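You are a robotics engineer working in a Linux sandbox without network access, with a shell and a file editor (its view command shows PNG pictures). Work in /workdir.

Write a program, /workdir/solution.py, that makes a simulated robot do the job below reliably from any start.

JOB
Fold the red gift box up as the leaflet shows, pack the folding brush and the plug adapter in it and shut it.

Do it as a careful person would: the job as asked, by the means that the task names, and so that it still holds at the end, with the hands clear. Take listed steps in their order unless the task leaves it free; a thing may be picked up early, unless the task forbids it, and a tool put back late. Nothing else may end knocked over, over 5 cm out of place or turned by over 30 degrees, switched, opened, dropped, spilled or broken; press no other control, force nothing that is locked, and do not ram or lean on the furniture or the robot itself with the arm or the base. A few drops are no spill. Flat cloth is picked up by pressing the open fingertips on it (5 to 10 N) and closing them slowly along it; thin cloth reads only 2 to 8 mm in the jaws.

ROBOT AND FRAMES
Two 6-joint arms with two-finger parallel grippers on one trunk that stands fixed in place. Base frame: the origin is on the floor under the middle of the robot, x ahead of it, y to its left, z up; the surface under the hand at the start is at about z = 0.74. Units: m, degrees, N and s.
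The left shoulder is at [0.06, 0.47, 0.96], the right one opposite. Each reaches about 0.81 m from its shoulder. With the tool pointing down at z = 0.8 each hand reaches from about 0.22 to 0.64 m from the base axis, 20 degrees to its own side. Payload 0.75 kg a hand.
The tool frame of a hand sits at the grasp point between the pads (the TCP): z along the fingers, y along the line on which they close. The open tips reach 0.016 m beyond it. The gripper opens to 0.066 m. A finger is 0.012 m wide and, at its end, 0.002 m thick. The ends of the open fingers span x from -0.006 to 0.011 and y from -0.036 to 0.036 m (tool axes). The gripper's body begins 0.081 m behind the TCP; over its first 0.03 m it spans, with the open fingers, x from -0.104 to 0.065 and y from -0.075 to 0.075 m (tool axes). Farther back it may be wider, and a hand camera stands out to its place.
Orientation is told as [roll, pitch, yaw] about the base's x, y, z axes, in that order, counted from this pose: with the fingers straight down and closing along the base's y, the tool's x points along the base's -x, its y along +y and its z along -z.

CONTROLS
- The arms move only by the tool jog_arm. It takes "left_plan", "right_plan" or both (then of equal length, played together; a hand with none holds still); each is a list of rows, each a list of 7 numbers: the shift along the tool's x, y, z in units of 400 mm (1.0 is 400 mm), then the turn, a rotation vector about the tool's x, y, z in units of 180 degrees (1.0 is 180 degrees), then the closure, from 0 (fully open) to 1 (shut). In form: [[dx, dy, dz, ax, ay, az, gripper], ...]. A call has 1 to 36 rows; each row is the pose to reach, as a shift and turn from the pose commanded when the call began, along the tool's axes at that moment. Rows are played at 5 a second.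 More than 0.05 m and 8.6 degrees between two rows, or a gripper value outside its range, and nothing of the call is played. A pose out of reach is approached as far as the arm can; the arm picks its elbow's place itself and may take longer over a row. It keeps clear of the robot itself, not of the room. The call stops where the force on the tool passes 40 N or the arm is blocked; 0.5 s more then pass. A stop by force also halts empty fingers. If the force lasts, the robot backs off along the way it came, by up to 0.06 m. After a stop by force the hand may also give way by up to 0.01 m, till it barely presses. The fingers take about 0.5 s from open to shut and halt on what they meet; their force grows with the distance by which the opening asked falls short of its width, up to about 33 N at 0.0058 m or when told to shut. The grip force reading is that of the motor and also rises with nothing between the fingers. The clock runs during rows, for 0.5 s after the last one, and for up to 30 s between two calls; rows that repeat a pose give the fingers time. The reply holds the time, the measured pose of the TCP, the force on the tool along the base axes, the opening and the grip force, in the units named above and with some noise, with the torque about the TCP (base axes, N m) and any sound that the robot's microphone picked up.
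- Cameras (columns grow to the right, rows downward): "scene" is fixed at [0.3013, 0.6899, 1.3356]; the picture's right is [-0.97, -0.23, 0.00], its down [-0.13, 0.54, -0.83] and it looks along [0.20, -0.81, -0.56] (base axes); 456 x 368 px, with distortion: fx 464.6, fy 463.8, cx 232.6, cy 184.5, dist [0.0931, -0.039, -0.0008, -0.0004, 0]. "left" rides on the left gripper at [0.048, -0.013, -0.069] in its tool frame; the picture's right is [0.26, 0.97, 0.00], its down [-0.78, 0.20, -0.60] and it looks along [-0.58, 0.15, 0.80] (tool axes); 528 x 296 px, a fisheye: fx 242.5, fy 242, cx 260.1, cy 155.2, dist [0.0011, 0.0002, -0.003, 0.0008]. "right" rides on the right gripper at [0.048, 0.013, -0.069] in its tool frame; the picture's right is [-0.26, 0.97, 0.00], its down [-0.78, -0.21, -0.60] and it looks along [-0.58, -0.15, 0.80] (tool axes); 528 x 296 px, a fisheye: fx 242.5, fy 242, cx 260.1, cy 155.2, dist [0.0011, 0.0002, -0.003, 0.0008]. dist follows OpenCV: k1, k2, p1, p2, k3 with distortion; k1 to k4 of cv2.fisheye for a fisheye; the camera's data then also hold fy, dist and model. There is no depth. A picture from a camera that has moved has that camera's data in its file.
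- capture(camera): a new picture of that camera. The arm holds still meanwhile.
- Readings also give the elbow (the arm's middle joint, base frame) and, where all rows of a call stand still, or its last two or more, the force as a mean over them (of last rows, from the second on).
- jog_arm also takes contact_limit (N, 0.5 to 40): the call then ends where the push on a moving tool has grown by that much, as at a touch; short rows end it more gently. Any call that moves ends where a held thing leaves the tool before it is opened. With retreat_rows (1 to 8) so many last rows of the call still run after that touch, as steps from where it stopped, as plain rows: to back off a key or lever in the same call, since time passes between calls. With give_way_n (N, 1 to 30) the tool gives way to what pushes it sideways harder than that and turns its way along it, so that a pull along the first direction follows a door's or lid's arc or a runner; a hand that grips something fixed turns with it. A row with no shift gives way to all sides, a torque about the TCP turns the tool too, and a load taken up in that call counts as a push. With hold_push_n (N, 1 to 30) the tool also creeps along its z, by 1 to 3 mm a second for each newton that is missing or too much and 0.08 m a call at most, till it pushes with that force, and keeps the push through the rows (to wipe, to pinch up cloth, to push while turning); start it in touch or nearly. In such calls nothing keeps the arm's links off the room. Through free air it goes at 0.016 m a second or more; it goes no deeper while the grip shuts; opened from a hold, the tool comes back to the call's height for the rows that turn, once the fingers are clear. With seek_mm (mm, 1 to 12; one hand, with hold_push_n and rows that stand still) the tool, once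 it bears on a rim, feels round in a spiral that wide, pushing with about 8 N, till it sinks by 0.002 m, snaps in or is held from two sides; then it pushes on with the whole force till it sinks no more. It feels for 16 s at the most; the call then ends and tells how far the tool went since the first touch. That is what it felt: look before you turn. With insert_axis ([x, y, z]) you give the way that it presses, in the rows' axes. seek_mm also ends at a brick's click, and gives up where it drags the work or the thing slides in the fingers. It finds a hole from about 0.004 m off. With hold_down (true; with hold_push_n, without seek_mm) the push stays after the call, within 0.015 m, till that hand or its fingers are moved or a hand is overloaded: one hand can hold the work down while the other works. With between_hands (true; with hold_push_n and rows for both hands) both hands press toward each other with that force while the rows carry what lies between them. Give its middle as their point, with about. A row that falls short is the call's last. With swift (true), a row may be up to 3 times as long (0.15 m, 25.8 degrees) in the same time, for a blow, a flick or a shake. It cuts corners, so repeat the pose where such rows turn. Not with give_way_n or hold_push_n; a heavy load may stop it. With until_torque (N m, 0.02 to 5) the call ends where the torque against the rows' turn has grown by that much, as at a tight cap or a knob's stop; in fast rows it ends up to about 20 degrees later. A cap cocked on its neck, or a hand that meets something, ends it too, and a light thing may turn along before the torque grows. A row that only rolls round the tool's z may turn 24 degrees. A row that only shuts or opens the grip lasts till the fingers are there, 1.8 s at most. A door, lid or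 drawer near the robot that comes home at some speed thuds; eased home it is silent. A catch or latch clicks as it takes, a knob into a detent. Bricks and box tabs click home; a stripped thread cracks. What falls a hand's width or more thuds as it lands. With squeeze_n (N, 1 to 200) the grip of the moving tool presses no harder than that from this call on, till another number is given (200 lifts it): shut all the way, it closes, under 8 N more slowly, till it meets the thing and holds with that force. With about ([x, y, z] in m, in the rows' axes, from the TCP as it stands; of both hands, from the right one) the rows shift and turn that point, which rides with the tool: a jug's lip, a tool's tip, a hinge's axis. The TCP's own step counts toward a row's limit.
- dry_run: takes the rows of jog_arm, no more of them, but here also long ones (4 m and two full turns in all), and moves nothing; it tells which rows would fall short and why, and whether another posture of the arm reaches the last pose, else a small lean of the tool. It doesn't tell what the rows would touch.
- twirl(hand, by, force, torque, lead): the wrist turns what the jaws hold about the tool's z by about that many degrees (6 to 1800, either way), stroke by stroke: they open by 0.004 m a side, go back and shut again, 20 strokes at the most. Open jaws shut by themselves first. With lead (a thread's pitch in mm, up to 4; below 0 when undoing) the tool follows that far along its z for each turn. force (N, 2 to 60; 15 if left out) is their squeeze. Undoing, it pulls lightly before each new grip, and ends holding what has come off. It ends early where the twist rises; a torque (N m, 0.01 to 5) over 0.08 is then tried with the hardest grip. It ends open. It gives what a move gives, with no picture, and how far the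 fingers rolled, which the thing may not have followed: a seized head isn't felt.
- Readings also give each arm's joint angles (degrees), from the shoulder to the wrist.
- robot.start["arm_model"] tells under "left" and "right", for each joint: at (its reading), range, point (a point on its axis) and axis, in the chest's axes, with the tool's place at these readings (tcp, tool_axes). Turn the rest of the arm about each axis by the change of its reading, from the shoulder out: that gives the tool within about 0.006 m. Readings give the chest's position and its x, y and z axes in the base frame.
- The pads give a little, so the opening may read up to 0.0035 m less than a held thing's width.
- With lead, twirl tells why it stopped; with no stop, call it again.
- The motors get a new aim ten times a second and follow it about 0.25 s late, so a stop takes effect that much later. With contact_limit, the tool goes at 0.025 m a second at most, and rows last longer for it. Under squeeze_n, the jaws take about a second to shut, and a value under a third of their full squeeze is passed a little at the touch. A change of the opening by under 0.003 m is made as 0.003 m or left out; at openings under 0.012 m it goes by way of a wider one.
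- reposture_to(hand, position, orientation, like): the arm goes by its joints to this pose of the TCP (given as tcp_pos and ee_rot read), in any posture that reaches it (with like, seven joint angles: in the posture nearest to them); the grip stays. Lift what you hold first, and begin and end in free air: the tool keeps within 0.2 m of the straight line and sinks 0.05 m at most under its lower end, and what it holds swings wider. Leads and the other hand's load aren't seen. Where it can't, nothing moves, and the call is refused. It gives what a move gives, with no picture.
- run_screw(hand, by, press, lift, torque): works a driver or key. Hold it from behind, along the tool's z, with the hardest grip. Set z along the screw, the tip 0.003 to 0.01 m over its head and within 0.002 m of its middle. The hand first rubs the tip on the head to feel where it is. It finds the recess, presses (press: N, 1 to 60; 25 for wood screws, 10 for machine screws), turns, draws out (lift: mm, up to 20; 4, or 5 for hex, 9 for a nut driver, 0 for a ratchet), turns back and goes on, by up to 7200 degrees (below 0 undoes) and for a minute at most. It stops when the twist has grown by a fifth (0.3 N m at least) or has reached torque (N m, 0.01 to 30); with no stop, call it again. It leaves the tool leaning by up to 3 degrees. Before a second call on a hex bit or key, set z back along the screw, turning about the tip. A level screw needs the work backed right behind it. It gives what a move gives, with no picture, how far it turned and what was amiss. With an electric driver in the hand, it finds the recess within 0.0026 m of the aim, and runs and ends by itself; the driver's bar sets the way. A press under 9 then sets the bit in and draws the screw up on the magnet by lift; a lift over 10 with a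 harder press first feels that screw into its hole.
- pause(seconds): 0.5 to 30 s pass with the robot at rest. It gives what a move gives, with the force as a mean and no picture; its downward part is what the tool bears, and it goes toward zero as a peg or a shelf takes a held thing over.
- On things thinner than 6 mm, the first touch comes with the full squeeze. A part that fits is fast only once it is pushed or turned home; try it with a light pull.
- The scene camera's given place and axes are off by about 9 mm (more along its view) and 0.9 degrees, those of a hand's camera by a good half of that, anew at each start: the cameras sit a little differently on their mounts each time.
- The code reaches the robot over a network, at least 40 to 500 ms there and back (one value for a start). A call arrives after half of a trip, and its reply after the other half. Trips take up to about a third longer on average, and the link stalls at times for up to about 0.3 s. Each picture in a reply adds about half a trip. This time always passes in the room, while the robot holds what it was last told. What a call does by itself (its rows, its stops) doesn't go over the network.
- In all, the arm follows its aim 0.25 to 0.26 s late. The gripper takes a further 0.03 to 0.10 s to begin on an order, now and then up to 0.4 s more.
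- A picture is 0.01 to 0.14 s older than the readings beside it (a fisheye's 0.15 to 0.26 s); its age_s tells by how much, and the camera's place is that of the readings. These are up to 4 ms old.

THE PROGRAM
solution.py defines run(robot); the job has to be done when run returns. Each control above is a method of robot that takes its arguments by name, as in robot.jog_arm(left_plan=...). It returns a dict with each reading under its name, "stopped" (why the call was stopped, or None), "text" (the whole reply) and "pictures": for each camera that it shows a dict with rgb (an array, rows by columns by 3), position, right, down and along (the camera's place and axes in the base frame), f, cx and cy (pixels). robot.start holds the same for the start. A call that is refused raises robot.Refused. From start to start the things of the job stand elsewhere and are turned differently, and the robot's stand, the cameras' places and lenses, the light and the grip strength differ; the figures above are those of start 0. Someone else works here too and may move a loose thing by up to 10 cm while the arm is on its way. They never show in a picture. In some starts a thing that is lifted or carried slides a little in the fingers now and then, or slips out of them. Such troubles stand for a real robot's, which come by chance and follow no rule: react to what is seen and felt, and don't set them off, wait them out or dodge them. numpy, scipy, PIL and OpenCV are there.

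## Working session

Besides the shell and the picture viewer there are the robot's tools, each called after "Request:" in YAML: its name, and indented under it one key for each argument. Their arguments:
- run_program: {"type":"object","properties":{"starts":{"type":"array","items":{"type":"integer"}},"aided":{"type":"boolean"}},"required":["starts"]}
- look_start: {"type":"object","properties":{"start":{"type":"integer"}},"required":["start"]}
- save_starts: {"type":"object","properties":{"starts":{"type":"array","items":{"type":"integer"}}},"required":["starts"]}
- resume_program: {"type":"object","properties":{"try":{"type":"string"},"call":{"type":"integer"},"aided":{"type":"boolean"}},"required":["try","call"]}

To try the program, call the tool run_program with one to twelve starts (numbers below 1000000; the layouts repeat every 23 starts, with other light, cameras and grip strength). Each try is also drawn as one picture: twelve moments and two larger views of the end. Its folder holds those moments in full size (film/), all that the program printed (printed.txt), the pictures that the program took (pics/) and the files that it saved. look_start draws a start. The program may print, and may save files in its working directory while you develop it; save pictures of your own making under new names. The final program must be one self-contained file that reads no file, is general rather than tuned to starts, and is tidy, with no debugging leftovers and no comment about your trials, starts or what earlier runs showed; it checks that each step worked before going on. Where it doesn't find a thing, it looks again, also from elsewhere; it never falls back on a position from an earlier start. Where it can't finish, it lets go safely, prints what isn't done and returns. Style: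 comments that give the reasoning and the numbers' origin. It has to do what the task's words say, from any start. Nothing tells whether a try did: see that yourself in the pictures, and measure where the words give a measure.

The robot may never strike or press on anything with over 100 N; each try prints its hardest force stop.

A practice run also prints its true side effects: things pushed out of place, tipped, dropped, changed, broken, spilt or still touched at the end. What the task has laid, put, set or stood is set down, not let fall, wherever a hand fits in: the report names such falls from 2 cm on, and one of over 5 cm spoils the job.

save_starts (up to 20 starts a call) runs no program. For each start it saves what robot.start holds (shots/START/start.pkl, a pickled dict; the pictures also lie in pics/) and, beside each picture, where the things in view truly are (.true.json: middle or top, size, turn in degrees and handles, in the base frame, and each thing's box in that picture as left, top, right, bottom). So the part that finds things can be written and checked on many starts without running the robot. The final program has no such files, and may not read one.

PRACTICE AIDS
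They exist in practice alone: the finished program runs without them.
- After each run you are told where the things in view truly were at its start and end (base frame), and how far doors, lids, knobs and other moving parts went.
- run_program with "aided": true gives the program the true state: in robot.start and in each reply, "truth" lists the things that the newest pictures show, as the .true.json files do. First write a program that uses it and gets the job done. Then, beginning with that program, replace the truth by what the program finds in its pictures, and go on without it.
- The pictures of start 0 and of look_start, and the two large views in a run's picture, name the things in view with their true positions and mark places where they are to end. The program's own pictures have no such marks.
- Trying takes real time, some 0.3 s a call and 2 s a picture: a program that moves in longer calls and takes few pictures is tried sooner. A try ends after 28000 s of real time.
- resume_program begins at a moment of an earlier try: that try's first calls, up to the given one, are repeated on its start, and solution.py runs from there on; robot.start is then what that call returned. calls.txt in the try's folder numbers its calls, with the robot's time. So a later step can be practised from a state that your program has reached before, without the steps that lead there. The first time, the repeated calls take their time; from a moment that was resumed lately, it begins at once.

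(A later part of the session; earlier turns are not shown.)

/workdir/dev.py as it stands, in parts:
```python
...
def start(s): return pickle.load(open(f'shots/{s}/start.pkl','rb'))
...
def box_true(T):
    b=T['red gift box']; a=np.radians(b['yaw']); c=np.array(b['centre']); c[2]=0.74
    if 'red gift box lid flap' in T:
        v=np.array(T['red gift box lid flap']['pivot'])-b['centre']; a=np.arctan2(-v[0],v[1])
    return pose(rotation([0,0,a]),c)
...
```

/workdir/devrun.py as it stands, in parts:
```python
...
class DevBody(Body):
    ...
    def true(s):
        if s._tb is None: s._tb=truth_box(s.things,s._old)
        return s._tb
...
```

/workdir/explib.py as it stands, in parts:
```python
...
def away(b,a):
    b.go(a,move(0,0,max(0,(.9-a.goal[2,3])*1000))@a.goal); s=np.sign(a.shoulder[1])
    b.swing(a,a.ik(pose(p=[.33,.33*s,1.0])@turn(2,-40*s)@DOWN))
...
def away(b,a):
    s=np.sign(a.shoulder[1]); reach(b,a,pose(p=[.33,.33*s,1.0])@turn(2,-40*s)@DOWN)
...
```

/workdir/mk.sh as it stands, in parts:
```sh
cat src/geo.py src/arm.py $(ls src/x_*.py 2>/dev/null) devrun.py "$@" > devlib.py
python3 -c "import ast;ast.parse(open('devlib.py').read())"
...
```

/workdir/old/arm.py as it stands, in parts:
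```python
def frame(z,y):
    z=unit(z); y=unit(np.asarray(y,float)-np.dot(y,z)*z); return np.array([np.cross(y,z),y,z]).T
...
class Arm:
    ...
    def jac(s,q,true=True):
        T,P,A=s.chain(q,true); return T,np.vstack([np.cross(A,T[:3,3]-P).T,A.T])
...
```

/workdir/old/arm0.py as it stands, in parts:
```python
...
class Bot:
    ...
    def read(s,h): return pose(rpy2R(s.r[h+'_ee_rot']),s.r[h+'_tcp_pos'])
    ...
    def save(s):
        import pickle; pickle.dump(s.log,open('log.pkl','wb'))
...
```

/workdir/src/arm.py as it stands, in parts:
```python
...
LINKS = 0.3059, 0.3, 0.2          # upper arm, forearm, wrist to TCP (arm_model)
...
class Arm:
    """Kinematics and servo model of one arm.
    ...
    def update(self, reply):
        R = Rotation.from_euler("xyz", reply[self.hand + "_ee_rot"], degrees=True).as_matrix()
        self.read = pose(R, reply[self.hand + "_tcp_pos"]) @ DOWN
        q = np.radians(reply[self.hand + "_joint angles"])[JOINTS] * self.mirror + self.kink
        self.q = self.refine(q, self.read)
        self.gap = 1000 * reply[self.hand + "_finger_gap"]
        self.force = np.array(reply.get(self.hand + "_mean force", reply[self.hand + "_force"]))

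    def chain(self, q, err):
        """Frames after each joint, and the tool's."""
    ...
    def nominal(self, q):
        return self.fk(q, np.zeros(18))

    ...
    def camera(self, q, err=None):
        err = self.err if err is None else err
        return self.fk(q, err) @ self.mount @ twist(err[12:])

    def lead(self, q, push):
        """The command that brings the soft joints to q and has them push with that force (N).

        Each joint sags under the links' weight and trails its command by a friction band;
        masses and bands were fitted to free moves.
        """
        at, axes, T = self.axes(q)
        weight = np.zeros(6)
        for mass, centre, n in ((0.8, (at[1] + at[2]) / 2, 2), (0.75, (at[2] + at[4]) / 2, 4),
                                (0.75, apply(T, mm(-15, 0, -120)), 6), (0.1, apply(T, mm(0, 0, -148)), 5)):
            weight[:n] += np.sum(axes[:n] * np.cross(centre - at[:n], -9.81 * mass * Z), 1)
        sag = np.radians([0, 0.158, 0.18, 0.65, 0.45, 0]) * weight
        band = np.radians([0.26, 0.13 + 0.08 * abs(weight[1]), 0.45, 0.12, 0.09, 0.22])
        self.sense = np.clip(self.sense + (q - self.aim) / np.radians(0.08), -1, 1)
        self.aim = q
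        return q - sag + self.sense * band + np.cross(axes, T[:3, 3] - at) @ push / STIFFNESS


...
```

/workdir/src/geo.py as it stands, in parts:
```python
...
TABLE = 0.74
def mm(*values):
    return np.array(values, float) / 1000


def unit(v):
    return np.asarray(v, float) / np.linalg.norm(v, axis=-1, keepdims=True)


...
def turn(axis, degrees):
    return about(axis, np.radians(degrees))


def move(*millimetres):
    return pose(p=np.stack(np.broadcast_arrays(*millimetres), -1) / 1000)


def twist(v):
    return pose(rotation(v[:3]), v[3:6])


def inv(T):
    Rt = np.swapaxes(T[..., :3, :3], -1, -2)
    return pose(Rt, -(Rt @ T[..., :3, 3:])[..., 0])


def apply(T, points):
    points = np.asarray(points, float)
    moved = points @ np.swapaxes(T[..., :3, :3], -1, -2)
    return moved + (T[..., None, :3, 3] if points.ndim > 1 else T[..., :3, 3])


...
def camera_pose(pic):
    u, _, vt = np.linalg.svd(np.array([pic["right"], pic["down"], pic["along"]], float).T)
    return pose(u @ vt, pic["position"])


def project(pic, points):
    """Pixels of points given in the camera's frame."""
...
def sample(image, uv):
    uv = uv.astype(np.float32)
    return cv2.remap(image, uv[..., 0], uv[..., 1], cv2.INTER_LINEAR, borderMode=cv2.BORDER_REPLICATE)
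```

```bash
cd /workdir; cut -c1-175 runs/055_start8/printed.txt | head -56; ls -l --time-style=full-iso runs/055_start8/{devlib_used.py,log.pkl} runs/029_start8/{devlib_used.py,log.pkl} runs/005_start*/log.pkl| cut -c30-; tail -2 runs/055_start8/calls.txt
```

```text
best [(21.114857818195787, {'spin': -1}), (15.56503283285053, {'spin': 1})]
315 press l tip [-112.6  198.7    1.6] off [-0.6 -0.4  0.2] 0.2 F [ 1.7 -0.4 17. ] gap 65.8 (0.3908 -0.1464 3.4) front=90 rim=81 inner~98
318 grip l tip [-107.9  199.3    1.4] off [-2.3 -0.5 -0.3] 0.8 F [-4.2  5.2 16.7] gap 52.8 (0.3876 -0.1463 3.9) front=90 rim=81 inner~98
319 rolled l tip [-99.4 199.   21.1] off [-1.8 -0.9 -0.3] 1.7 F [-6.   6.8 21.4] gap 49.2 (0.3878 -0.1464 4.0) front=90 rim=81 inner~98 wingL=52
321 back l tip [-115.3  198.8    3.4] off [-0.5 -0.7  0.4] 0.4 F [ 2.7 -6.8  3.2] gap 66.0 (0.3899 -0.1463 3.8) front=90 rim=81 inner~98 wingL=26
323 grip l tip [-105.4  199.     2.7] off [-3.2 -0.  -0.3] 0.7 F [-3.7  3.2 18.5] gap 46.1 (0.3895 -0.1448 4.3) front=90 rim=81 inner~98 wingL=26
324 rolled l tip [-97.2 198.6  18.5] off [-0.9 -0.7 -0.6] 1.3 F [-8.6 10.9 22.6] gap 41.0 (0.3899 -0.1452 4.3) front=90 rim=81 inner~98 wingL=74
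326 back l tip [-118.1  198.8    3.2] off [ 0.6 -0.6  0.2] 0.5 F [ 2.9 -6.6  2.5] gap 66.0 (0.3931 -0.1464 3.6) front=90 rim=81 inner~98 wingL=41
329 grip l tip [-86.4 198.4   2.9] off [ 8.2 -0.8 -0.1] 0.6 F [ 1.7 -1.1 12.5] gap 2.9 (0.3907 -0.1472 3.2) front~90 rim=81 inner~98 wingL=84
331 root l tip [-87.9 198.6   8.8] off [ 0.5 -1.6  1. ] 0.9 F [-1.6  0.6  4. ] gap 9.6 (0.3933 -0.1474 3.5) front~90 rim=81 inner~98 wingL=118 UP1,1
334 off l tip [-105.5  198.1   72.6] off [-0.4 -1.1 -0.4] 0.3 F [-1.   0.2 -3. ] gap 49.7 (0.3919 -0.1465 3.4) front=90 rim=81 inner~98 wingL=68
MARK wingL 335
best [(38.08450695953341, {'spin': -1}), (30.844292013646427, {'spin': 1})]
344 carried r tip [  1.6 -65.1  24.7] off [-0.1  0.4 -0.3] 0.2 F [ 4.9  3.4 -3.6] gap 8.9 (0.3463 -0.1475 2.9) front=90 rim=81 inner=100 wingL=68 UP1,0
best [(16.730857792397295, {'spin': 1}), (-99.0, {'spin': -1})]
354 press l tip [111.4 198.6   1.5] off [-0.8 -0.4  0.2] 0.5 F [ 1.4 -2.6 18.5] gap 65.0 (0.3462 -0.1476 2.9) front~90 rim~81 inner~98 wingL=68
356 grip l tip [108.  198.9   1.8] off [-0.7 -0.2  0.1] 0.4 F [ 4.6 -4.6  7.6] gap 57.1 (0.3478 -0.1474 2.7) front~90 rim~81 inner~98 wingL=68
357 rolled l tip [ 86.4 199.9   4.8] off [-11.    2.5 -18. ] 2.2 F [ 0.5 -2.4  7. ] gap 0.7 (0.3502 -0.1444 2.1) front~90 rim~81 inner~98 wingR=6 wingL=68
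359 back l tip [119.3 199.9   3.4] off [4.2 2.8 0.4] 0.4 F [-4.   5.3 10. ] gap 65.8 (0.3478 -0.1454 2.7) front~90 rim~81 inner~98 wingR=6 wingL=68
361 grip l tip [112.  199.8   3.4] off [3.5 4.1 0.4] 0.6 F [ 7.6 -6.1  7.1] gap 49.2 (0.3457 -0.1451 3.2) front~90 rim~81 inner~98 wingR=6 wingL=68
362 rolled l tip [105.1 199.5  20.3] off [0.9 3.9 0.1] 1.1 F [-1.6  3.3 21.9] gap 45.8 (0.3450 -0.1450 3.3) front~90 rim~81 inner~98 wingR=50 wingL=68
364 back l tip [122.3 198.3   3.3] off [2.  2.5 0.3] 0.3 F [-6.3  6.7 11.8] gap 66.0 (0.3444 -0.1453 3.3) front~90 rim~81 inner~98 wingR=22 wingL=68
366 grip l tip [110.4 198.4   3.5] off [4.8 5.2 0.5] 0.7 F [ 4.  -2.1  7.6] gap 43.7 (0.3408 -0.1451 4.6) front~90 rim~81 inner~98 wingR=22 wingL=68
367 rolled l tip [102.9 197.5  18.8] off [-3.5 -0.2  0.5] 1.4 F [-3.8  4.5 22.9] gap 41.8 (0.3437 -0.1487 4.1) front~90 rim~81 inner~98 wingR=67 wingL=68
369 back l tip [121.4 195.7   3.1] off [-2.9 -1.8  0.1] 0.4 F [-7.1  6.8 11.5] gap 66.0 (0.3423 -0.1483 3.8) front~90 rim~81 inner~98 wingR=32 wingL=68
371 grip l tip [107.  196.8   3.2] off [2.  3.6 0.2] 0.5 F [1.1 0.6 8.2] gap 38.2 (0.3378 -0.1461 5.1) front~90 rim~81 inner~98 wingR=35 wingL=68
372 rolled l tip [ 99.7 195.9  16. ] off [-6.5 -3.1 -0.3] 1.1 F [-3.4  1.7 20.1] gap 33.6 (0.3397 -0.1492 3.4) front~90 rim~81 inner~98 wingR=85 wingL=68
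374 back l tip [120.5 195.1   3. ] off [-4.8 -4.3 -0. ] 0.6 F [-5.3  4.4 10. ] gap 66.0 (0.3393 -0.1491 3.2) front~90 rim~81 inner~98 wingR=47 wingL=68
377 grip l tip [ 88.3 195.6   3.2] off [-8.5 -1.1  0.2] 0.8 F [-1.1 -0.6 10. ] gap 2.6 (0.3378 -0.1454 2.7) front~90 rim~81 inner~98 wingR=86 wingL=68
378 root l tip [ 88.9 195.    6.4] off [-1.5 -0.8 -1.5] 0.4 F [ 1.3 -2.1  4.5] gap 7.7 (0.3427 -0.1448 3.0) front~90 rim~81 inner~98 wingR=122 wingL=68
381 off l tip [106.4 195.2  72.6] off [ 0.5  0.4 -0.4] 0.1 F [-1.5 -0.  -2.8] gap 50.4 (0.3444 -0.1435 2.9) front~90 rim~81 inner~98 wingR=70 wingL=68
MARK wingR 382
best [(33.808134651572516, {'spin': -1}), (33.26536682106754, {'spin': 1})]
391 carried r tip [  2.2 -65.   24.9] off [ 0.  -0.4 -0.1] 0.1 F [-4.6 -4.9  0.8] gap 8.9 (0.3308 -0.0582 7.8) front=90 rim=81 inner=99 wingR=70 wingL~68
best [(23.63530314730577, {'spin': 1}), (23.191410081525266, {'spin': -1})]
401 press l tip [  0.2 270.5   2.4] off [-0.7  0.   0.9] 0.3 F [ 1.2 -0.2 20.1] gap 64.3 (0.3303 -0.0578 7.7) front~90 rim~81 inner~98 wingR=70 wingL=68
403 grip l tip [  0.  268.3   2.3] off [-0.7  0.3  0.6] 0.5 F [-2.8  5.6 17.9] gap 55.0 (0.3303 -0.0568 7.7) front~90 rim~81 inner~98 wingR=70 wingL=68
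404 rolled l tip [ -0.  259.2  21.8] off [-1.  -2.3 -0.4] 1.1 F [-5.4 10.3 24.3] gap 50.4 (0.3308 -0.0567 7.9) front~90 rim~81 inner~98 flap=52 wingR=70 wingL=68
406 back l tip [  0.1 274.8   3.4] off [ 0.2 -1.8  0.4] 0.3 F [ 1.7 -5.6  2.1] gap 66.0 (0.3322 -0.0579 7.9) front~90 rim~81 inner~98 flap=26 wingR=70 wingL=68
408 grip l tip [  0.5 266.    3.2] off [0.6 1.2 0.2] 0.4 F [-2.9  6.6 18.8] gap 47.5 (0.3333 -0.0571 8.2) front~90 rim~81 inner~98 flap=27 wingR=70 wingL=68
409 rolled l tip [ -0.6 257.3  18.7] off [ 0.1 -2.5 -0.9] 1.1 F [-4.8  9.7 23.8] gap 41.5 (0.3330 -0.0573 8.0) front~90 rim~81 inner~98 flap=76 wingR=70 wingL=68
411 back l tip [  0.2 275.5   3.4] off [ 0.2 -1.5  0.4] 0.4 F [ 2.7 -4.9  0.9] gap 65.8 (0.3340 -0.0581 8.3) front~90 rim~81 inner~98 flap=41 wingR=70 wingL=68
414 grip l tip [  0.1 247.4   3.4] off [ 0.9 -6.   0.4] 0.7 F [ 0.5 -2.2 10.3] gap 2.6 (0.3333 -0.0577 8.0) front~90 rim~81 inner~98 flap=85 wingR=70 wingL=68
MARK flap 414
slack 14.49231461886614
holds [(29, 14, 56, (-30, 10), 25, -130, 180), (28, 13, 56, (0, 25), 25, -90, 180), (28, 13, 56, (30, 10), 25, -70, 180), (28, 13, 56, (30, 25), 25, -70, 180), (28, 13, 56, (0
419 hold r tip [-31.8  12.3   4.8] off [-0.4  0.3  0.6] 0.5 F [-3.5 -2.8 11.9] gap 9.6 (0.3332 -0.0574 7.9) front=90 rim=81 inner=98 flap=85 wingR=70 wingL=68
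421 raised l tip [ -1.3  50.9 182.2] off [-1.2  0.4 -2.7] 0.4 F [-3.8 10.6 -3.3] gap 2.4 (0.3334 -0.0563 8.2) front=90 rim=81 inner=98 back=90 lid=7 flap=-6 wingR~70 wingL~68
423 reflap l tip [ -0.5 196.7 127. ] off [-1.1 -2.3  1.1] 0.5 F [-3.7  7.6  1.1] gap 2.9 (0.3334 -0.0548 8.2) front=90 rim=81 inner=98 back=41 lid=3 flap=94 wingR=70 wingL=68
Traceback (most recent call last):
  File "/workdir/devlib.py", line 528, in run
    try: body(b,robot.start['time_s']>0.5)
         ~~~~^^^^^^^^^^^^^^^^^^^^^^^^^^^^^
  File "/workdir/devlib.py", line 807, in body
    raise_back(b,k)
    ~~~~~~~~~~^^^^^
3069 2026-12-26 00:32:21.320523276 +0000 runs/005_start14/log.pkl
7886 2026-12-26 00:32:28.004523558 +0000 runs/005_start3/log.pkl
6728 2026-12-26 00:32:37.916523976 +0000 runs/005_start8/log.pkl
3660 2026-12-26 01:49:57.436228104 +0000 runs/029_start8/devlib_used.py
9126 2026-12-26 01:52:17.876725587 +0000 runs/029_start8/log.pkl
4986 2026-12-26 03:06:50.982359857 +0000 runs/055_start8/devlib_used.py
3321 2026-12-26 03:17:32.088941296 +0000 runs/055_start8/log.pkl
423 1009.5 s jog_arm
424 1010.5 s jog_arm
```

```bash
cd /workdir; grep -rlE "itself|own body|trunk|fall short|falls short" runs/*/printed.txt | head; grep -rhE "itself|own body|trunk|fall short|falls short|would" runs/00[3-9]*/printed.txt runs/01*/printed.txt | cut -c1-420 | head -30
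```

```text
runs/017_start8/printed.txt
{'stopped': None, 'text': "right hand would fall short: row 3 (row 3: the arm would meet the robot's body; short by 0.115 m and 0.0 degrees; no clear posture reaches the last pose from here)", 'right hand would fall short': "row 3 (row 3: the arm would meet the robot's body; short by 0.115 m and 0.0 degrees; no clear posture reaches the last pose from here)", 'truth': [{'name': 'red gift box', 'centre': [0.381, -0.13
-0.14 180 0 [(0.73, 'right hand would fall short: row 1, 2, 3 (row 1: joint 6 at its end (1 is at the shoulder); short by 0.023 m and 52.0 degrees; no clear posture reaches the last pose from here)'), (0.745, 'right hand would fall short: row 1, 2, 3 (row 1: joint 6 at its end (1 is at the shoulder); short by 0.025 m and 51.0 degrees; no clear posture reaches the last pose from here)'), (0.76, 'right hand would fall 
```

```bash
cd /workdir; sed -n '/^def body/,$p' runs/017_start8/devlib_used.py; python3 - <<'E'
import re
t=open('runs/017_start8/printed.txt').read().split('\n')
for l in t[1:14]:
    l=re.sub(r"right hand would fall short: ","",l); l=re.sub(r"; no clear posture reaches the last pose from here","",l); l=l.replace("the arm would meet the robot's body","BODY").replace('(1 is at the shoulder)','')
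    print(l[:420])
E
python3 - <<'E'
import pickle
s=pickle.load(open('/workdir/shots/8/start.pkl','rb')); print(s.keys()); print({k:v for k,v in s['pictures']['left'].items() if k!='rgb'})
E
```

```text
def body(b,resumed):
    L,R=b.arms
    for y in(-.14,):
      for yaw,tilt in ((90,0),(0,0),(180,0),(90,30),(45,0),(90,-30),(0,-30),(160,-30)):
        out=[]
        for z in (.73,.745,.76,.78,.80,.83):
            T0=pose(p=[.36,y,z])@turn(1,tilt)@turn(2,yaw)@DOWN; rows=[]
            for T in (pose(p=[0,0,.1])@T0,T0,pose(p=[-.22,0,0])@T0):
                D=inv(R.command)@T; rows.append(np.r_[D[:3,3]/.4,rotvec(D[:3,:3])/np.pi,0].tolist())
            r=b.robot.dry_run(right_plan=rows); t=r['text']
            if z==.73 and yaw==90 and tilt==0: print(r)
            m=re.search(r'row 3: ([^;]*); short by ([\d.]+) m',t); out.append((z,round(.14+float(m.group(2)),3),m.group(1)[-6:]) if m else (z,t[:200]))
        print(y,yaw,tilt,out)
-0.14 90 0 [(0.73, 0.255, 's body'), (0.745, 0.255, 's body'), (0.76, 0.253, 's body'), (0.78, 0.239, 's body'), (0.8, 0.235, 's body'), (0.83, 0.223, 's body')]
-0.14 0 0 [(0.73, 0.243, 's body'), (0.745, 0.243, 's body'), (0.76, 0.238, 's body'), (0.78, 0.206, 's body'), (0.8, 0.198, 's body'), (0.83, 0.191, 's body')]
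-0.14 180 0 [(0.73, 'row 1, 2, 3 (row 1: joint 6 at its end ; short by 0.023 m and 52.0 degrees)'), (0.745, 'row 1, 2, 3 (row 1: joint 6 at its end ; short by 0.025 m and 51.0 degrees)'), (0.76, 'row 1, 2, 3 (row 1: joint 6 at its end ; short by 0.027 m and 51.0 degrees)'), (0.78, 'row 1, 2, 3 (row 1: joint 6 at its end ; short by 0.031 m and 51.0 degrees)'), (0.8, 'row 1, 2, 3 (row 1: joint 6 at its end ; short by 0
-0.14 90 30 [(0.73, 0.213, 's body'), (0.745, 0.216, 's body'), (0.76, 0.217, 's body'), (0.78, 0.219, 's body'), (0.8, 0.219, 's body'), (0.83, 0.217, 's body')]
-0.14 45 0 [(0.73, 0.243, 's body'), (0.745, 0.242, 's body'), (0.76, 0.242, 's body'), (0.78, 0.239, 's body'), (0.8, 0.232, 's body'), (0.83, 0.219, 's body')]
-0.14 90 -30 [(0.73, 0.293, 's body'), (0.745, 0.293, 's body'), (0.76, 0.293, 's body'), (0.78, 0.293, 's body'), (0.8, 0.285, 's body'), (0.83, 0.247, 's body')]
-0.14 0 -30 [(0.73, 0.286, 's body'), (0.745, 0.276, 's body'), (0.76, 0.276, 's body'), (0.78, 0.276, 's body'), (0.8, 0.268, 's body'), (0.83, 0.198, 's body')]
-0.14 160 -30 [(0.73, 0.334, 's body'), (0.745, 0.334, 's body'), (0.76, 0.334, 's body'), (0.78, 0.334, 's body'), (0.8, 0.32, 's body'), (0.83, 0.219, 's body')]

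dict_keys(['stopped', 'text', 'time_s', 'left_tcp_pos', 'left_ee_rot', 'left_force', 'left_torque', 'left_finger_gap', 'left_grip_force', 'left_joint angles', 'left_elbow', 'right_tcp_pos', 'right_ee_rot', 'right_force', 'right_torque', 'right_finger_gap', 'right_grip_force', 'right_joint angles', 'right_elbow', 'chest position', 'chest axes', 'pictures', 'arm_model'])
{'position': array([0.303 , 0.0125, 1.0408]), 'right': array([-0.2497,  0.968 ,  0.0241]), 'down': array([0.7855, 0.188 , 0.5897]), 'along': array([ 0.5662,  0.1662, -0.8073]), 'f': 242.5, 'cx': 260.1, 'cy': 155.2, 'fy': 242.0, 'dist': array([ 0.0011,  0.0002, -0.003 ,  0.0008]), 'model': 'fisheye', 'age_s': 0.243}
```

```bash
cd /workdir; mkdir -p old2; cp -r src old2/; cp explib.py devrun.py exp2.py lib.py old2/; rm src/x_*.py
cat > src/shape.py <<'E'


# ---------------------------------------------------------- the hand's shape
# In the tool frame, in mm, from the robot's data and its outline in the scene camera.
# The fingers are pyramids that end at z = 16. The blocks (lowest and highest corner) are
# the rail, the motor and the two camera brackets.

BLOCKS = np.array([[(-32, -76, -100), (30, 76, -71)], [(-40, -28, -230), (28, 28, -100)],
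                   [(-115, -24, -135), (-40, 24, -95)], [(30, -24, -92), (62, 24, -70)]], float)
FINGERTIP = move(-3, 0, -16)      # from the middle of the fingers' ends to the TCP
STAND = 0.18, 0.845               # the robot keeps its hands out of x and z both below these


def lattice(low, high, step):
    """Points (m) on the edges of a block (mm)."""
    ticks = [np.linspace(a, b, int(np.ceil((b - a) / step)) + 1) for a, b in zip(low, high)]
    grid = np.stack(np.meshgrid(*ticks), -1).reshape(-1, 3)
    return grid[((grid == low) | (grid == high)).sum(1) >= 2] / 1000


BLOCK_POINTS = [lattice(*block, 20) for block in BLOCKS]
LINK_POINTS = lattice((-35, -35, 0), (35, 35, 300), 35)


def hand_parts(gap):
    """Points that span the two fingers and the blocks."""
    back = np.array([0, 22, 44, 66, 87.0])
    w = np.minimum(back, 66)
    finger = np.vstack([np.c_[3 - 0.05 * w + side * (6 + 0.33 * w), gap / 2 + outer * (2 + 0.38 * w), 16 - back]
                        for side in (1, -1) for outer in (0, 1)]) / 1000
    return [finger, finger * (1, -1, 1), *BLOCK_POINTS]


def hand_points(gap):
    return np.vstack(hand_parts(gap))


def hand_distance(T, gap, points):
    """Least distance (mm, below 0 inside) of the points from the hand, for each of its poses."""
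    def block(a, b, c):
        outside = np.sqrt(np.maximum(a, 0) ** 2 + np.maximum(b, 0) ** 2 + np.maximum(c, 0) ** 2)
        return outside + np.minimum(np.maximum(np.maximum(a, b), c), 0)

    x, y, z = np.moveaxis(apply(inv(T), points).astype(np.float32) * 1000, -1, 0)
    w, y = np.clip(16 - z, 0, 66), np.abs(y)
    out = y - np.asarray(gap)[..., None] / 2
    d = block(0.95 * (np.abs(x - 3 + 0.05 * w) - 6 - 0.33 * w), np.maximum(-out, 0.93 * (out - 2 - 0.38 * w)),
              np.maximum(z - 16, -71 - z))
    for (x0, _, z0), (x1, y1, z1) in BLOCKS:
        d = np.minimum(d, block(np.maximum(x0 - x, x - x1), y - y1, np.maximum(z0 - z, z - z1)))
    return d.min(-1, initial=999)
E
python3 - <<'E'
s=open('src/arm.py').read()
s=s.replace('''    def lead(self, q, push):''','''    def parts(self, q, gap):
        """Points that span the hand's parts, the forearm and the upper arm."""
        frames = self.chain(q, self.err)
        return [apply(frames[-1], p) for p in hand_parts(gap)] + [apply(frames[i], LINK_POINTS) for i in (2, 1)]

    def clearance(self, q, gap, points):
        """Least distance (mm) of hand and forearm from the points and the robot's stand, for each posture."""
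        frames = self.chain(q, self.err)
        p = apply(inv(frames[2]), points)
        p[..., 2] -= np.clip(p[..., 2], 0, LINKS[1])
        forearm = 1000 * np.linalg.norm(p, axis=-1).min(-1, initial=1) - 45
        hand = apply(self.nominal(q), hand_points(gap))
        stand = 1000 * np.maximum(hand[..., 0] - STAND[0], hand[..., 2] - STAND[1]).min(-1)
        # The stand's limits have their own margin, so they weigh less than real things.
        stand = np.where(stand > 0, 10 + 3 * stand, stand)
        return np.minimum(hand_distance(frames[-1], gap, points), np.minimum(forearm, stand))

    def lead(self, q, push):''')
open('src/arm.py','w').write(s)
E
cat > src/box.py <<'E'


# ----------------------------------------------------------------- the box
# The box's frame has its origin on the table under the middle of the base and +y toward
# the lid. Sizes are in mm, measured on pictures of the flat blank.

CARD = 3.0
Panel = namedtuple("Panel", "parent heading distance corners")


def blank_panels():
    """Each panel hangs on a crease that lies `distance` from the origin, toward `heading`."""
    def whole(*half):
        return np.array(half + tuple((-x, y) for x, y in half[::-1]), float)

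    panels = {
        "base": Panel(None, 0, 0, whole((91.5, -66.5), (91.5, 66.5))),
        "front": Panel("base", -90, 66.5, whole((92, -123.5), (92, -66.5))),
        "rim": Panel("front", -90, 123.5, whole((88.8, -130.5), (89, -123.5))),
        "inner": Panel("rim", -90, 130.5, whole((33, -187), (34.5, -190), (65, -190), (66.5, -187),
                                                (86.5, -187), (88.8, -130.5))),
        "back": Panel("base", 90, 66.5, whole((92, 66.5), (92, 123.8))),
        "lid": Panel("back", 90, 123.8, whole((88, 123.8), (88, 246.6))),
        "flap": Panel("lid", 90, 246.6, whole((82, 246.6), (70.5, 295))),
    }
    side = np.array([(91.5, -63.2), (148.5, -63.2), (148.5, 63.2), (91.5, 63.2)])
    ear = np.array([(94.5, 63.2), (146.5, 63.2), (146.5, 104.3), (137, 122.5), (94.5, 122.5)])
    wing = np.array([(87, 128.3), (96, 130), (107, 137), (117, 148), (127, 163), (137, 182), (137, 221.5),
                     (87, 239.8)])
    for name, k, heading in (("right", 1, 0), ("left", -1, 180)):
        panels[f"{name}_side"] = Panel("base", heading, 91.5, side * (k, 1))
        panels[f"{name}_front_ear"] = Panel(f"{name}_side", -90, 63.2, ear * (k, -1))
        panels[f"{name}_back_ear"] = Panel(f"{name}_side", 90, 63.2, ear * (k, 1))
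        panels[f"{name}_wing"] = Panel("lid", heading, 87, wing * (k, 1))
    return panels


PANELS = blank_panels()
SIDES, EARS, WINGS = ([name for name in PANELS if name.endswith(kind)] for kind in ("side", "ear", "wing"))
CREASES = {name: turn(2, p.heading) @ move(p.distance, 0, CARD / 2) for name, p in PANELS.items()}


def border(corners, step):
    """Points along a polygon, with the direction in which it goes on from each."""
    points, ways = [], []
    for a, b in zip(corners, np.roll(corners, -1, 0)):
        n = int(np.ceil(np.linalg.norm(b - a) / step))
        points += list(np.linspace(a, b, n, endpoint=False))
        ways += [unit(b - a)] * n
    return np.array(points), np.array(ways)


def face(corners, step=12):
    """Points (m) all over a panel, in the middle of the card."""
    ticks = [np.arange(a + step / 2, b - step / 3, step) for a, b in zip(corners.min(0), corners.max(0))]
    grid = np.stack(np.meshgrid(*ticks), -1).reshape(-1, 2)
    inside = [cv2.pointPolygonTest(corners.astype(np.float32), p.tolist(), False) > 0 for p in grid]
    flat = np.vstack([border(corners, 8)[0], grid[np.array(inside, bool)]])
    return np.c_[flat, np.full(len(flat), CARD / 2)] / 1000


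FACES = {name: face(panel.corners) for name, panel in PANELS.items()}


class Box(dict):
    """The box's place (x, y in mm, yaw) and the angles of its creases; arrays give stacks of poses."""

    def __missing__(self, name):
        return 0.0

    def but(self, **changes):
        return Box(self, **changes)

    @property
    def pose(self):
        return move(self["x"], self["y"], 1000 * TABLE) @ turn(2, self["yaw"])

    def frames(self):
        """For each panel the motion that takes it from the flat blank to its place in the box's frame."""
        frames = {"base": np.eye(4)}
        for name, panel in list(PANELS.items())[1:]:
            frames[name] = frames[panel.parent] @ CREASES[name] @ turn(1, -self[name]) @ inv(CREASES[name])
        return frames

    def point(self, name, *flat):
        return apply(self.frames()[name], mm(*flat))

    def hinge(self, name):
        """Frame on the parent's inner face at a crease: x out across it, y along it, z up."""
        return self.frames()[PANELS[name].parent] @ CREASES[name] @ move(0, 0, CARD / 2)

    def points(self, names=PANELS):
        frames = self.frames()
        return np.vstack([apply(frames[name], FACES[name]) for name in names] + [np.zeros((0, 3))])
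E
cat > src/vision.py <<'E'


# ------------------------------------------------------------ seeing the box
# The box is found by laying its model on the red in the pictures: first by area, which
# works from far off, then edge by edge, which is good to a fraction of a pixel.

def edge_table():
    """All panels' borders in 5 mm pieces: panel number, start, middle, direction, and whether red."""
    rows = []
    for number, panel in enumerate(PANELS.values()):
        starts, ways = border(panel.corners, 5)
        rows.append((np.full(len(starts), number), starts / 1000, (starts + np.roll(starts, -1, 0)) / 2000, ways))
    number, starts, middles, ways = map(np.concatenate, zip(*rows))
    # Edges cut across the flutes show the brown core, so only the face beside them is red.
    return number, starts, middles, np.c_[ways, 0 * number], np.abs(ways[:, 1]) < 0.5


EDGE_PANEL, EDGE_START, EDGE_MIDDLE, EDGE_WAY, EDGE_RED = edge_table()
EDGE_CUTS = np.flatnonzero(np.diff(EDGE_PANEL)) + 1


class View:
    """A picture, the camera's true pose, and which pixels are surely card or surely not."""

    def __init__(self, pic, camera, robot_parts=()):
        self.pic, self.camera = pic, camera
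        self.rgb = cv2.GaussianBlur(pic["rgb"].astype(np.float32), (0, 0), 0.7)
        self.size = np.array(self.rgb.shape[1::-1])
        self.red = self.rgb[..., 0] - self.rgb[..., 1:].max(2)
        parts = [apply(inv(camera), part) for part in robot_parts]
        hulls = [cv2.convexHull(project(pic, p[p[:, 2] > 0.01]).astype(np.float32))[:, 0]
                 for p in parts if (p[:, 2] > 0.01).any()]
        self.open = 1.0 - cv2.dilate(self.fill(hulls), np.ones((15, 15)))
        # Card has 0.5 to 0.6 of this share, lit or in shadow; wood and a warmly lit mat stay under 0.27.
        share = self.red / (self.rgb[..., 0] + 25)
        light = self.rgb[..., 1:].mean(2)
        clear = (share < 0.23) & (light > 0.25 * np.percentile(light, 92))
        self.vote = (self.open * (1.0 * (share > 0.33) - clear)).astype(np.float32)

    def fill(self, polygons, zoom=1):
        mask = np.zeros(self.size[::-1] * zoom, np.uint8)
        for polygon in polygons:
            corners = ((np.clip(polygon, -900, 1500) + 0.5) * zoom - 0.5) * 16
            cv2.fillPoly(mask, [corners.round().astype(np.int32)], 1, shift=4)
        return mask

    def pixels(self, points):
        """Where points of the room appear, and whether that is within the picture and not behind the robot."""
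        points = apply(inv(self.camera), points)
        uv = project(self.pic, points)
        within = (points[..., 2] > 0.01) & (uv > 2).all(-1) & (uv < self.size - 3).all(-1)
        column, row = np.moveaxis(np.clip(uv, 0, self.size - 1).astype(int), -1, 0)
        return uv, within & (self.open[row, column] > 0)


def panel_frames(box, camera):
    return inv(camera) @ box.pose @ np.array(list(box.frames().values()))


def on_panels(frames, number, points):
    return (frames[number, :3, :3] @ points[..., None])[..., 0] + frames[number, :3, 3]


def edge_height(frames, depth):
    """Height in the flat card of the red edge: depth 0 is the face toward the camera, 1 the other."""
    inner_face_seen = inv(frames)[EDGE_PANEL, 2, 3] > 0
    return np.where(inner_face_seen, 1 - depth * EDGE_RED, depth * EDGE_RED) * CARD / 1000


def silhouette(view, frames, depths=(0,), zoom=1):
    polygons = []
    for depth in depths:
        points = on_panels(frames, EDGE_PANEL, np.c_[EDGE_START, edge_height(frames, depth)])
        polygons += [uv for uv, z in zip(np.split(project(view.pic, points), EDGE_CUTS),
                                         np.split(points[:, 2], EDGE_CUTS)) if z.max() > 0]
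    return view.fill(polygons, zoom)


def outline(view, frames):
    """The model's edge points that lie on its outline: panel number, flat place, pixel, outward normal."""
    mask = silhouette(view, frames, (0, 0.5, 1), zoom=3)
    keep = np.r_[np.ones_like(EDGE_RED), EDGE_RED]
    number, way = np.r_[EDGE_PANEL, EDGE_PANEL][keep], np.r_[EDGE_WAY, EDGE_WAY][keep]
    flat = np.vstack([np.c_[EDGE_MIDDLE, edge_height(frames, depth)] for depth in (0, 1)])[keep]
    points = on_panels(frames, number, flat)
    uv = project(view.pic, points)
    along = project(view.pic, on_panels(frames, number, flat + way / 1000)) - uv
    normal = unit(along[:, ::-1] * (1, -1) + 1e-9)
    free = [sample(mask, (uv[:, None] + k * normal[:, None] * [[0.6], [3], [5]] + 0.5) * 3 - 0.5).max(1) == 0
            for k in (1, -1)]
    ok = (free[0] != free[1]) & (points[:, 2] > 0.01) & (uv > 4).all(1) & (uv < view.size - 5).all(1)
    return number[ok], flat[ok], uv[ok], (normal * np.where(free[0], 1, -1)[:, None])[ok]


def match(view, frames, reach):
    """For each outline point the nearest step from card to background, up to `reach` pixels away."""
    number, flat, uv, normal = outline(view, frames)
    if not len(uv):
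        return number, flat, uv, normal
    steps = np.arange(-reach - 3, reach + 3.1, 0.5)
    line = uv[:, None] + normal[:, None] * steps[:, None]
    red, vote, offsets = sample(view.red, line), sample(view.vote, line), steps[6:-6]
    drop = (red[:, 4:-8] - red[:, 8:-4]) * (vote[:, :-12] > 0.5) * (vote[:, 12:] < -0.5)
    best = np.clip(np.argmax(drop * (1 - 0.4 * np.abs(offsets) / reach), 1), 1, len(offsets) - 2)
    a, b, c = (drop[np.arange(len(uv)), best + k] for k in (-1, 0, 1))
    offset = offsets[best] + np.clip(0.25 * (a - c) / (a - 2 * b + c - 1e-9), -0.25, 0.25)
    ok = (b > 8) & (a > 0) & (c > 0) & (b >= a) & (b >= c)
    return number[ok], flat[ok], (uv + normal * offset[:, None])[ok], normal[ok]


def climb(score, x, count, sizes):
    """Compass search in the first `count` numbers of x."""
    best = score(x)
    for size in sizes:
        for _ in range(8):
            before = best
            for step in np.vstack([np.eye(len(x))[:count], -np.eye(len(x))[:count]]) * size:
                value = score(x + step)
                if value > best:
                    best, x = value, x + step
            if best == before:
                break
    return x


def fit_area(views, state, x, count, scans=()):
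    """Fit by area. state(x) gives the panels' frames in each view; x is in standard deviations."""
    areas = [max(silhouette(view, frames).sum(), 2000) for view, frames in zip(views, state(x))]

    def score(x):
        covered = [cv2.sumElems(view.vote * silhouette(view, frames))[0] for view, frames in zip(views, state(x))]
        return np.mean(np.divide(covered, areas)) - 0.001 * np.abs(x).sum()

    x = climb(score, x, count, (2, 1))
    for i, values in scans:
        x = max([x] + [np.where(np.arange(len(x)) == i, value, x) for value in values], key=score)
    return climb(score, x, count, (1, 0.5, 0.25))


def fit_edges(views, state, x, reaches=(10, 5, 3, 2)):
    """Fit by edges. Gives x, its information matrix, and how many points of the outline were met."""
    for reach in reaches:
        found = [match(view, frames, reach) for view, frames in zip(views, state(x))]

        def misses(x):
            return np.concatenate([((project(view.pic, on_panels(frames, number, flat)) - uv) * normal).sum(1)
                                   for view, frames, (number, flat, uv, normal) in zip(views, state(x), found)] + [x])

        fit = least_squares(misses, x, loss="cauchy", f_scale=max(reach / 4, 0.7), max_nfev=6)
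        x = fit.x
    return x, fit.jac.T @ fit.jac, int((np.abs(fit.fun[:-len(x)]) < 1.5).sum())


def agreement(views, box):
    """The share of the model's area in the pictures that is red, and that area in pixels."""
    votes = np.concatenate([view.vote[silhouette(view, panel_frames(box, view.camera)) > 0] for view in views])
    return np.sum(votes > 0) / max(np.sum(votes != 0), 1), np.sum(votes != 0)


def see_box(views, box, loose=(), shift=12.0):
    """Fit the box to the views. It may have shifted (mm); `loose` creases may be at any angle."""
    spread = {"x": shift, "y": shift, "yaw": shift / 3, **dict.fromkeys(loose, 12.0)}
    count = len(spread)
    # A crease that was never bent is flat; the others may have crept by a few degrees.
    spread.update({name: 2.0 for name in PANELS if box[name] and name not in spread})

    def model(x):
        return box.but(**{name: box[name] + spread[name] * value for name, value in zip(spread, x)})

    def state(x):
        return [panel_frames(model(x), view.camera) for view in views]

    scans = [(3 + i, (np.arange(-15, 111, 15) - box[name]) / spread[name]) for i, name in enumerate(loose)]
    x, information, _ = fit_edges(views, state, fit_area(views, state, np.zeros(len(spread)), count, scans))
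    doubt = np.sqrt(np.diag(np.linalg.inv(information))) * list(spread.values())
    return model(x), Box(zip(spread, doubt))


def locate_camera(view, box):
    """The camera's pose in the box's frame and its information matrix, or None if too little is seen."""
    spread = np.array([0.03, 0.03, 0.03, 0.01, 0.01, 0.01])

    def state(x):
        return [panel_frames(box, view.camera @ twist(x * spread))]

    x, information, met = fit_edges([view], state, fit_area([view], state, np.zeros(6), 6), (20, 10, 5, 3, 2))
    if met < 60:
        return None
    return inv(box.pose) @ view.camera @ twist(x * spread), information / np.outer(spread, spread)


# The table seen from above, in cells of 4 mm.
CELL = 0.004
CELLS = np.stack(np.meshgrid(np.arange(0, 0.9, CELL), np.arange(-0.7, 0.7, CELL), TABLE, indexing="ij"), -1)[:, :, 0]


def find_blank(views):
    """The flat blank's place, searched all over the table, and the share of it that was seen red."""
    votes = 0
    for view in views:
        uv, seen = view.pixels(CELLS)
        votes = votes + seen * sample(view.vote, uv)
    votes, found = np.clip(votes, -1, 1).astype(np.float32), []
    for yaw in range(-180, 180, 3):
        shape = np.zeros((161, 161), np.float32)
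        for panel in PANELS.values():
            corners = panel.corners @ turn(2, yaw)[:2, :2].T / 1000 / CELL + 80
            cv2.fillPoly(shape, [(corners[:, ::-1] * 16).round().astype(np.int32)], 1, shift=4)
        scores = cv2.filter2D(votes, -1, shape / shape.sum(), borderType=cv2.BORDER_CONSTANT)
        x, y, _ = 1000 * CELLS.reshape(-1, 3)[scores.argmax()]
        found.append((scores.max(), x, y, yaw))
    share, x, y, yaw = max(found)
    return Box(x=x, y=y, yaw=yaw), share
E
sed -i '1i from collections import namedtuple\nfrom itertools import product\n' src/geo.py; head -8 src/geo.py
cat > lib.py <<'E'
import json,pickle,glob,time,sys
from PIL import Image
for f in 'geo shape arm box vision'.split()+[f for f in 'room bench fold pack shut main'.split() if glob.glob(f'/workdir/src/{f}.py')]: exec(compile(open(f'/workdir/src/{f}.py').read(),f'src/{f}.py','exec'))
np.set_printoptions(linewidth=200,suppress=True,precision=2)
def start(s): return pickle.load(open(f'/workdir/shots/{s}/start.pkl','rb'))
def truth(s):
    T={}
    for c in ['scene','left','right']:
        for t in json.load(open(f'/workdir/shots/{s}/pics/000_{c}.true.json'))['things']: T.setdefault(t['name'],t)
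    return T
def box_true(T):
    b=T['red gift box']; a=b['yaw']; c=np.array(b['centre'])
    if 'red gift box lid flap' in T:
        v=np.array(T['red gift box lid flap']['pivot'])-b['centre']; a=np.degrees(np.arctan2(-v[0],v[1]))
    return Box(x=c[0]*1000,y=c[1]*1000,yaw=a)
def draw(box,view,k=2,camera=None):
    im=cv2.resize(view.pic['rgb'],None,fx=k,fy=k,interpolation=cv2.INTER_CUBIC); fr=panel_frames(box,view.camera if camera is None else camera)
    hid=cv2.resize(1-view.open,None,fx=k,fy=k)>.5; im[hid]=im[hid]//2+np.uint8([0,0,60])
    uv=project(view.pic,on_panels(fr,EDGE_PANEL,np.c_[EDGE_START,edge_height(fr,0)]))
    for p in np.split(uv,EDGE_CUTS): cv2.polylines(im,[np.round(((np.clip(p,-900,1500)+.5)*k-.5)*16).astype(np.int32)],True,(0,255,0),1,cv2.LINE_AA,4)
    return im
def tile(ims,cols,out='v/a.png'):
    h=max(i.shape[0] for i in ims); w=max(i.shape[1] for i in ims); W=np.zeros((h*((len(ims)+cols-1)//cols),w*cols,3),np.uint8)
    for j,i in enumerate(ims): W[j//cols*h:j//cols*h+i.shape[0],j%cols*w:j%cols*w+i.shape[1]]=i
    Image.fromarray(W).save(out)
E
cat > t3.py <<'E'
from lib import *
for s in range(23):
    st=start(s); arms=[Arm(h,st) for h in('left','right')]; t=time.time()
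    parts=[p for a in arms for p in a.parts(a.q,66)]
    views=[View(p,camera_pose(p),parts) for p in st['pictures'].values()]
    B,share=find_blank(views); T=box_true(truth(s)); t1=time.time()-t
    sc=[v for v,n in zip(views,st['pictures']) if n=='scene']; B2,d=see_box(sc,B)
    print(s,'%.2f'%share,np.array([B[k]-T[k] for k in('x','y','yaw')]),np.array([B2[k]-T[k] for k in('x','y','yaw')]),'%.1f %.1f'%(t1,time.time()-t-t1),np.array(agreement(sc,B2)))
    if s==9: tile([draw(B2,v,1) for v in views],3)
E
python3 t3.py
```

```text
from collections import namedtuple
from itertools import product

import cv2
import numpy as np
from scipy.optimize import least_squares
from scipy.spatial.transform import Rotation

0 0.88 [  8.   -28.    -1.48] [ 27.52 -32.     3.8 ] 0.8 0.1 [    0.99 17875.  ]
1 0.90 [-5. -3.  1.] [-4.79 -4.3   0.51] 0.7 0.1 [    0.99 13270.  ]
2 0.91 [ 10. -18.   1.] [  9.47 -17.84   0.77] 0.7 0.1 [   1. 8429.]
3 0.65 [ 7. -1. -1.] [17.26 -0.58  0.17] 0.7 0.1 [   0.96 9018.  ]
4 0.71 [23.   6.   1.9] [24.59  4.71  0.41] 0.7 0.1 [   0.97 9020.  ]
5 0.60 [ 10.   -13.     0.57] [ 11.46 -13.28  -0.21] 0.7 0.1 [   0.91 4342.  ]
6 0.82 [-21.    -9.    -1.73] [-22.37  -6.13  -0.93] 0.7 0.1 [    1. 17804.]
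7 0.86 [ 7.   12.    1.85] [ -0.74 -15.21   0.61] 0.7 0.1 [    0.99 20194.  ]
8 0.89 [ 1.   16.    0.67] [ 0.82 19.71  0.03] 0.8 0.1 [    1. 16255.]
9 0.87 [  0.   -11.    -0.81] [  0.05 -18.99  -1.66] 0.8 0.1 [    0.97 14671.  ]
10 0.94 [-40. -11.   0.] [-42.77  -8.07  -0.59] 0.7 0.1 [   0.97 7400.  ]
11 0.43 [2. 6. 1.] [ 4.28 13.    0.62] 0.7 0.1 [   0.95 3178.  ]
12 0.83 [ -3.   -10.    -0.81] [-9.22 -4.56  0.36] 0.8 0.1 [    0.92 11597.  ]
13 0.89 [-10.   3.  -1.] [-10.7    3.32  -0.57] 0.8 0.1 [   0.98 9800.  ]
14 0.83 [-6. 29.  1.] [-8.35 29.23  0.61] 0.8 0.1 [    0.99 12488.  ]
15 0.92 [0.   9.   0.54] [ 0.55  7.03 -0.49] 0.8 0.1 [    1. 17401.]
16 0.89 [-4.    5.   -0.21] [-6.14  4.26 -0.53] 0.7 0.1 [    0.98 13434.  ]
17 0.84 [  5.   -19.    -1.98] [  6.41 -21.2   -0.74] 0.8 0.1 [   0.97 6671.  ]
18 0.94 [-7.    4.   -0.15] [-10.33   0.16   0.02] 0.7 0.1 [    1. 11890.]
19 0.91 [5. 7. 1.] [ 0.92  7.15 -0.32] 0.7 0.1 [   0.96 8715.  ]
20 0.92 [7. 4. 2.] [7.66 8.69 0.84] 0.8 0.1 [    1. 15582.]
21 0.81 [15.   16.   -1.37] [21.12 25.25 -0.16] 0.8 0.1 [   0.95 8964.  ]
22 0.65 [ -9.   -24.     7.76] [-18.22   4.35   0.67] 0.8 0.1 [    1. 13732.]
```

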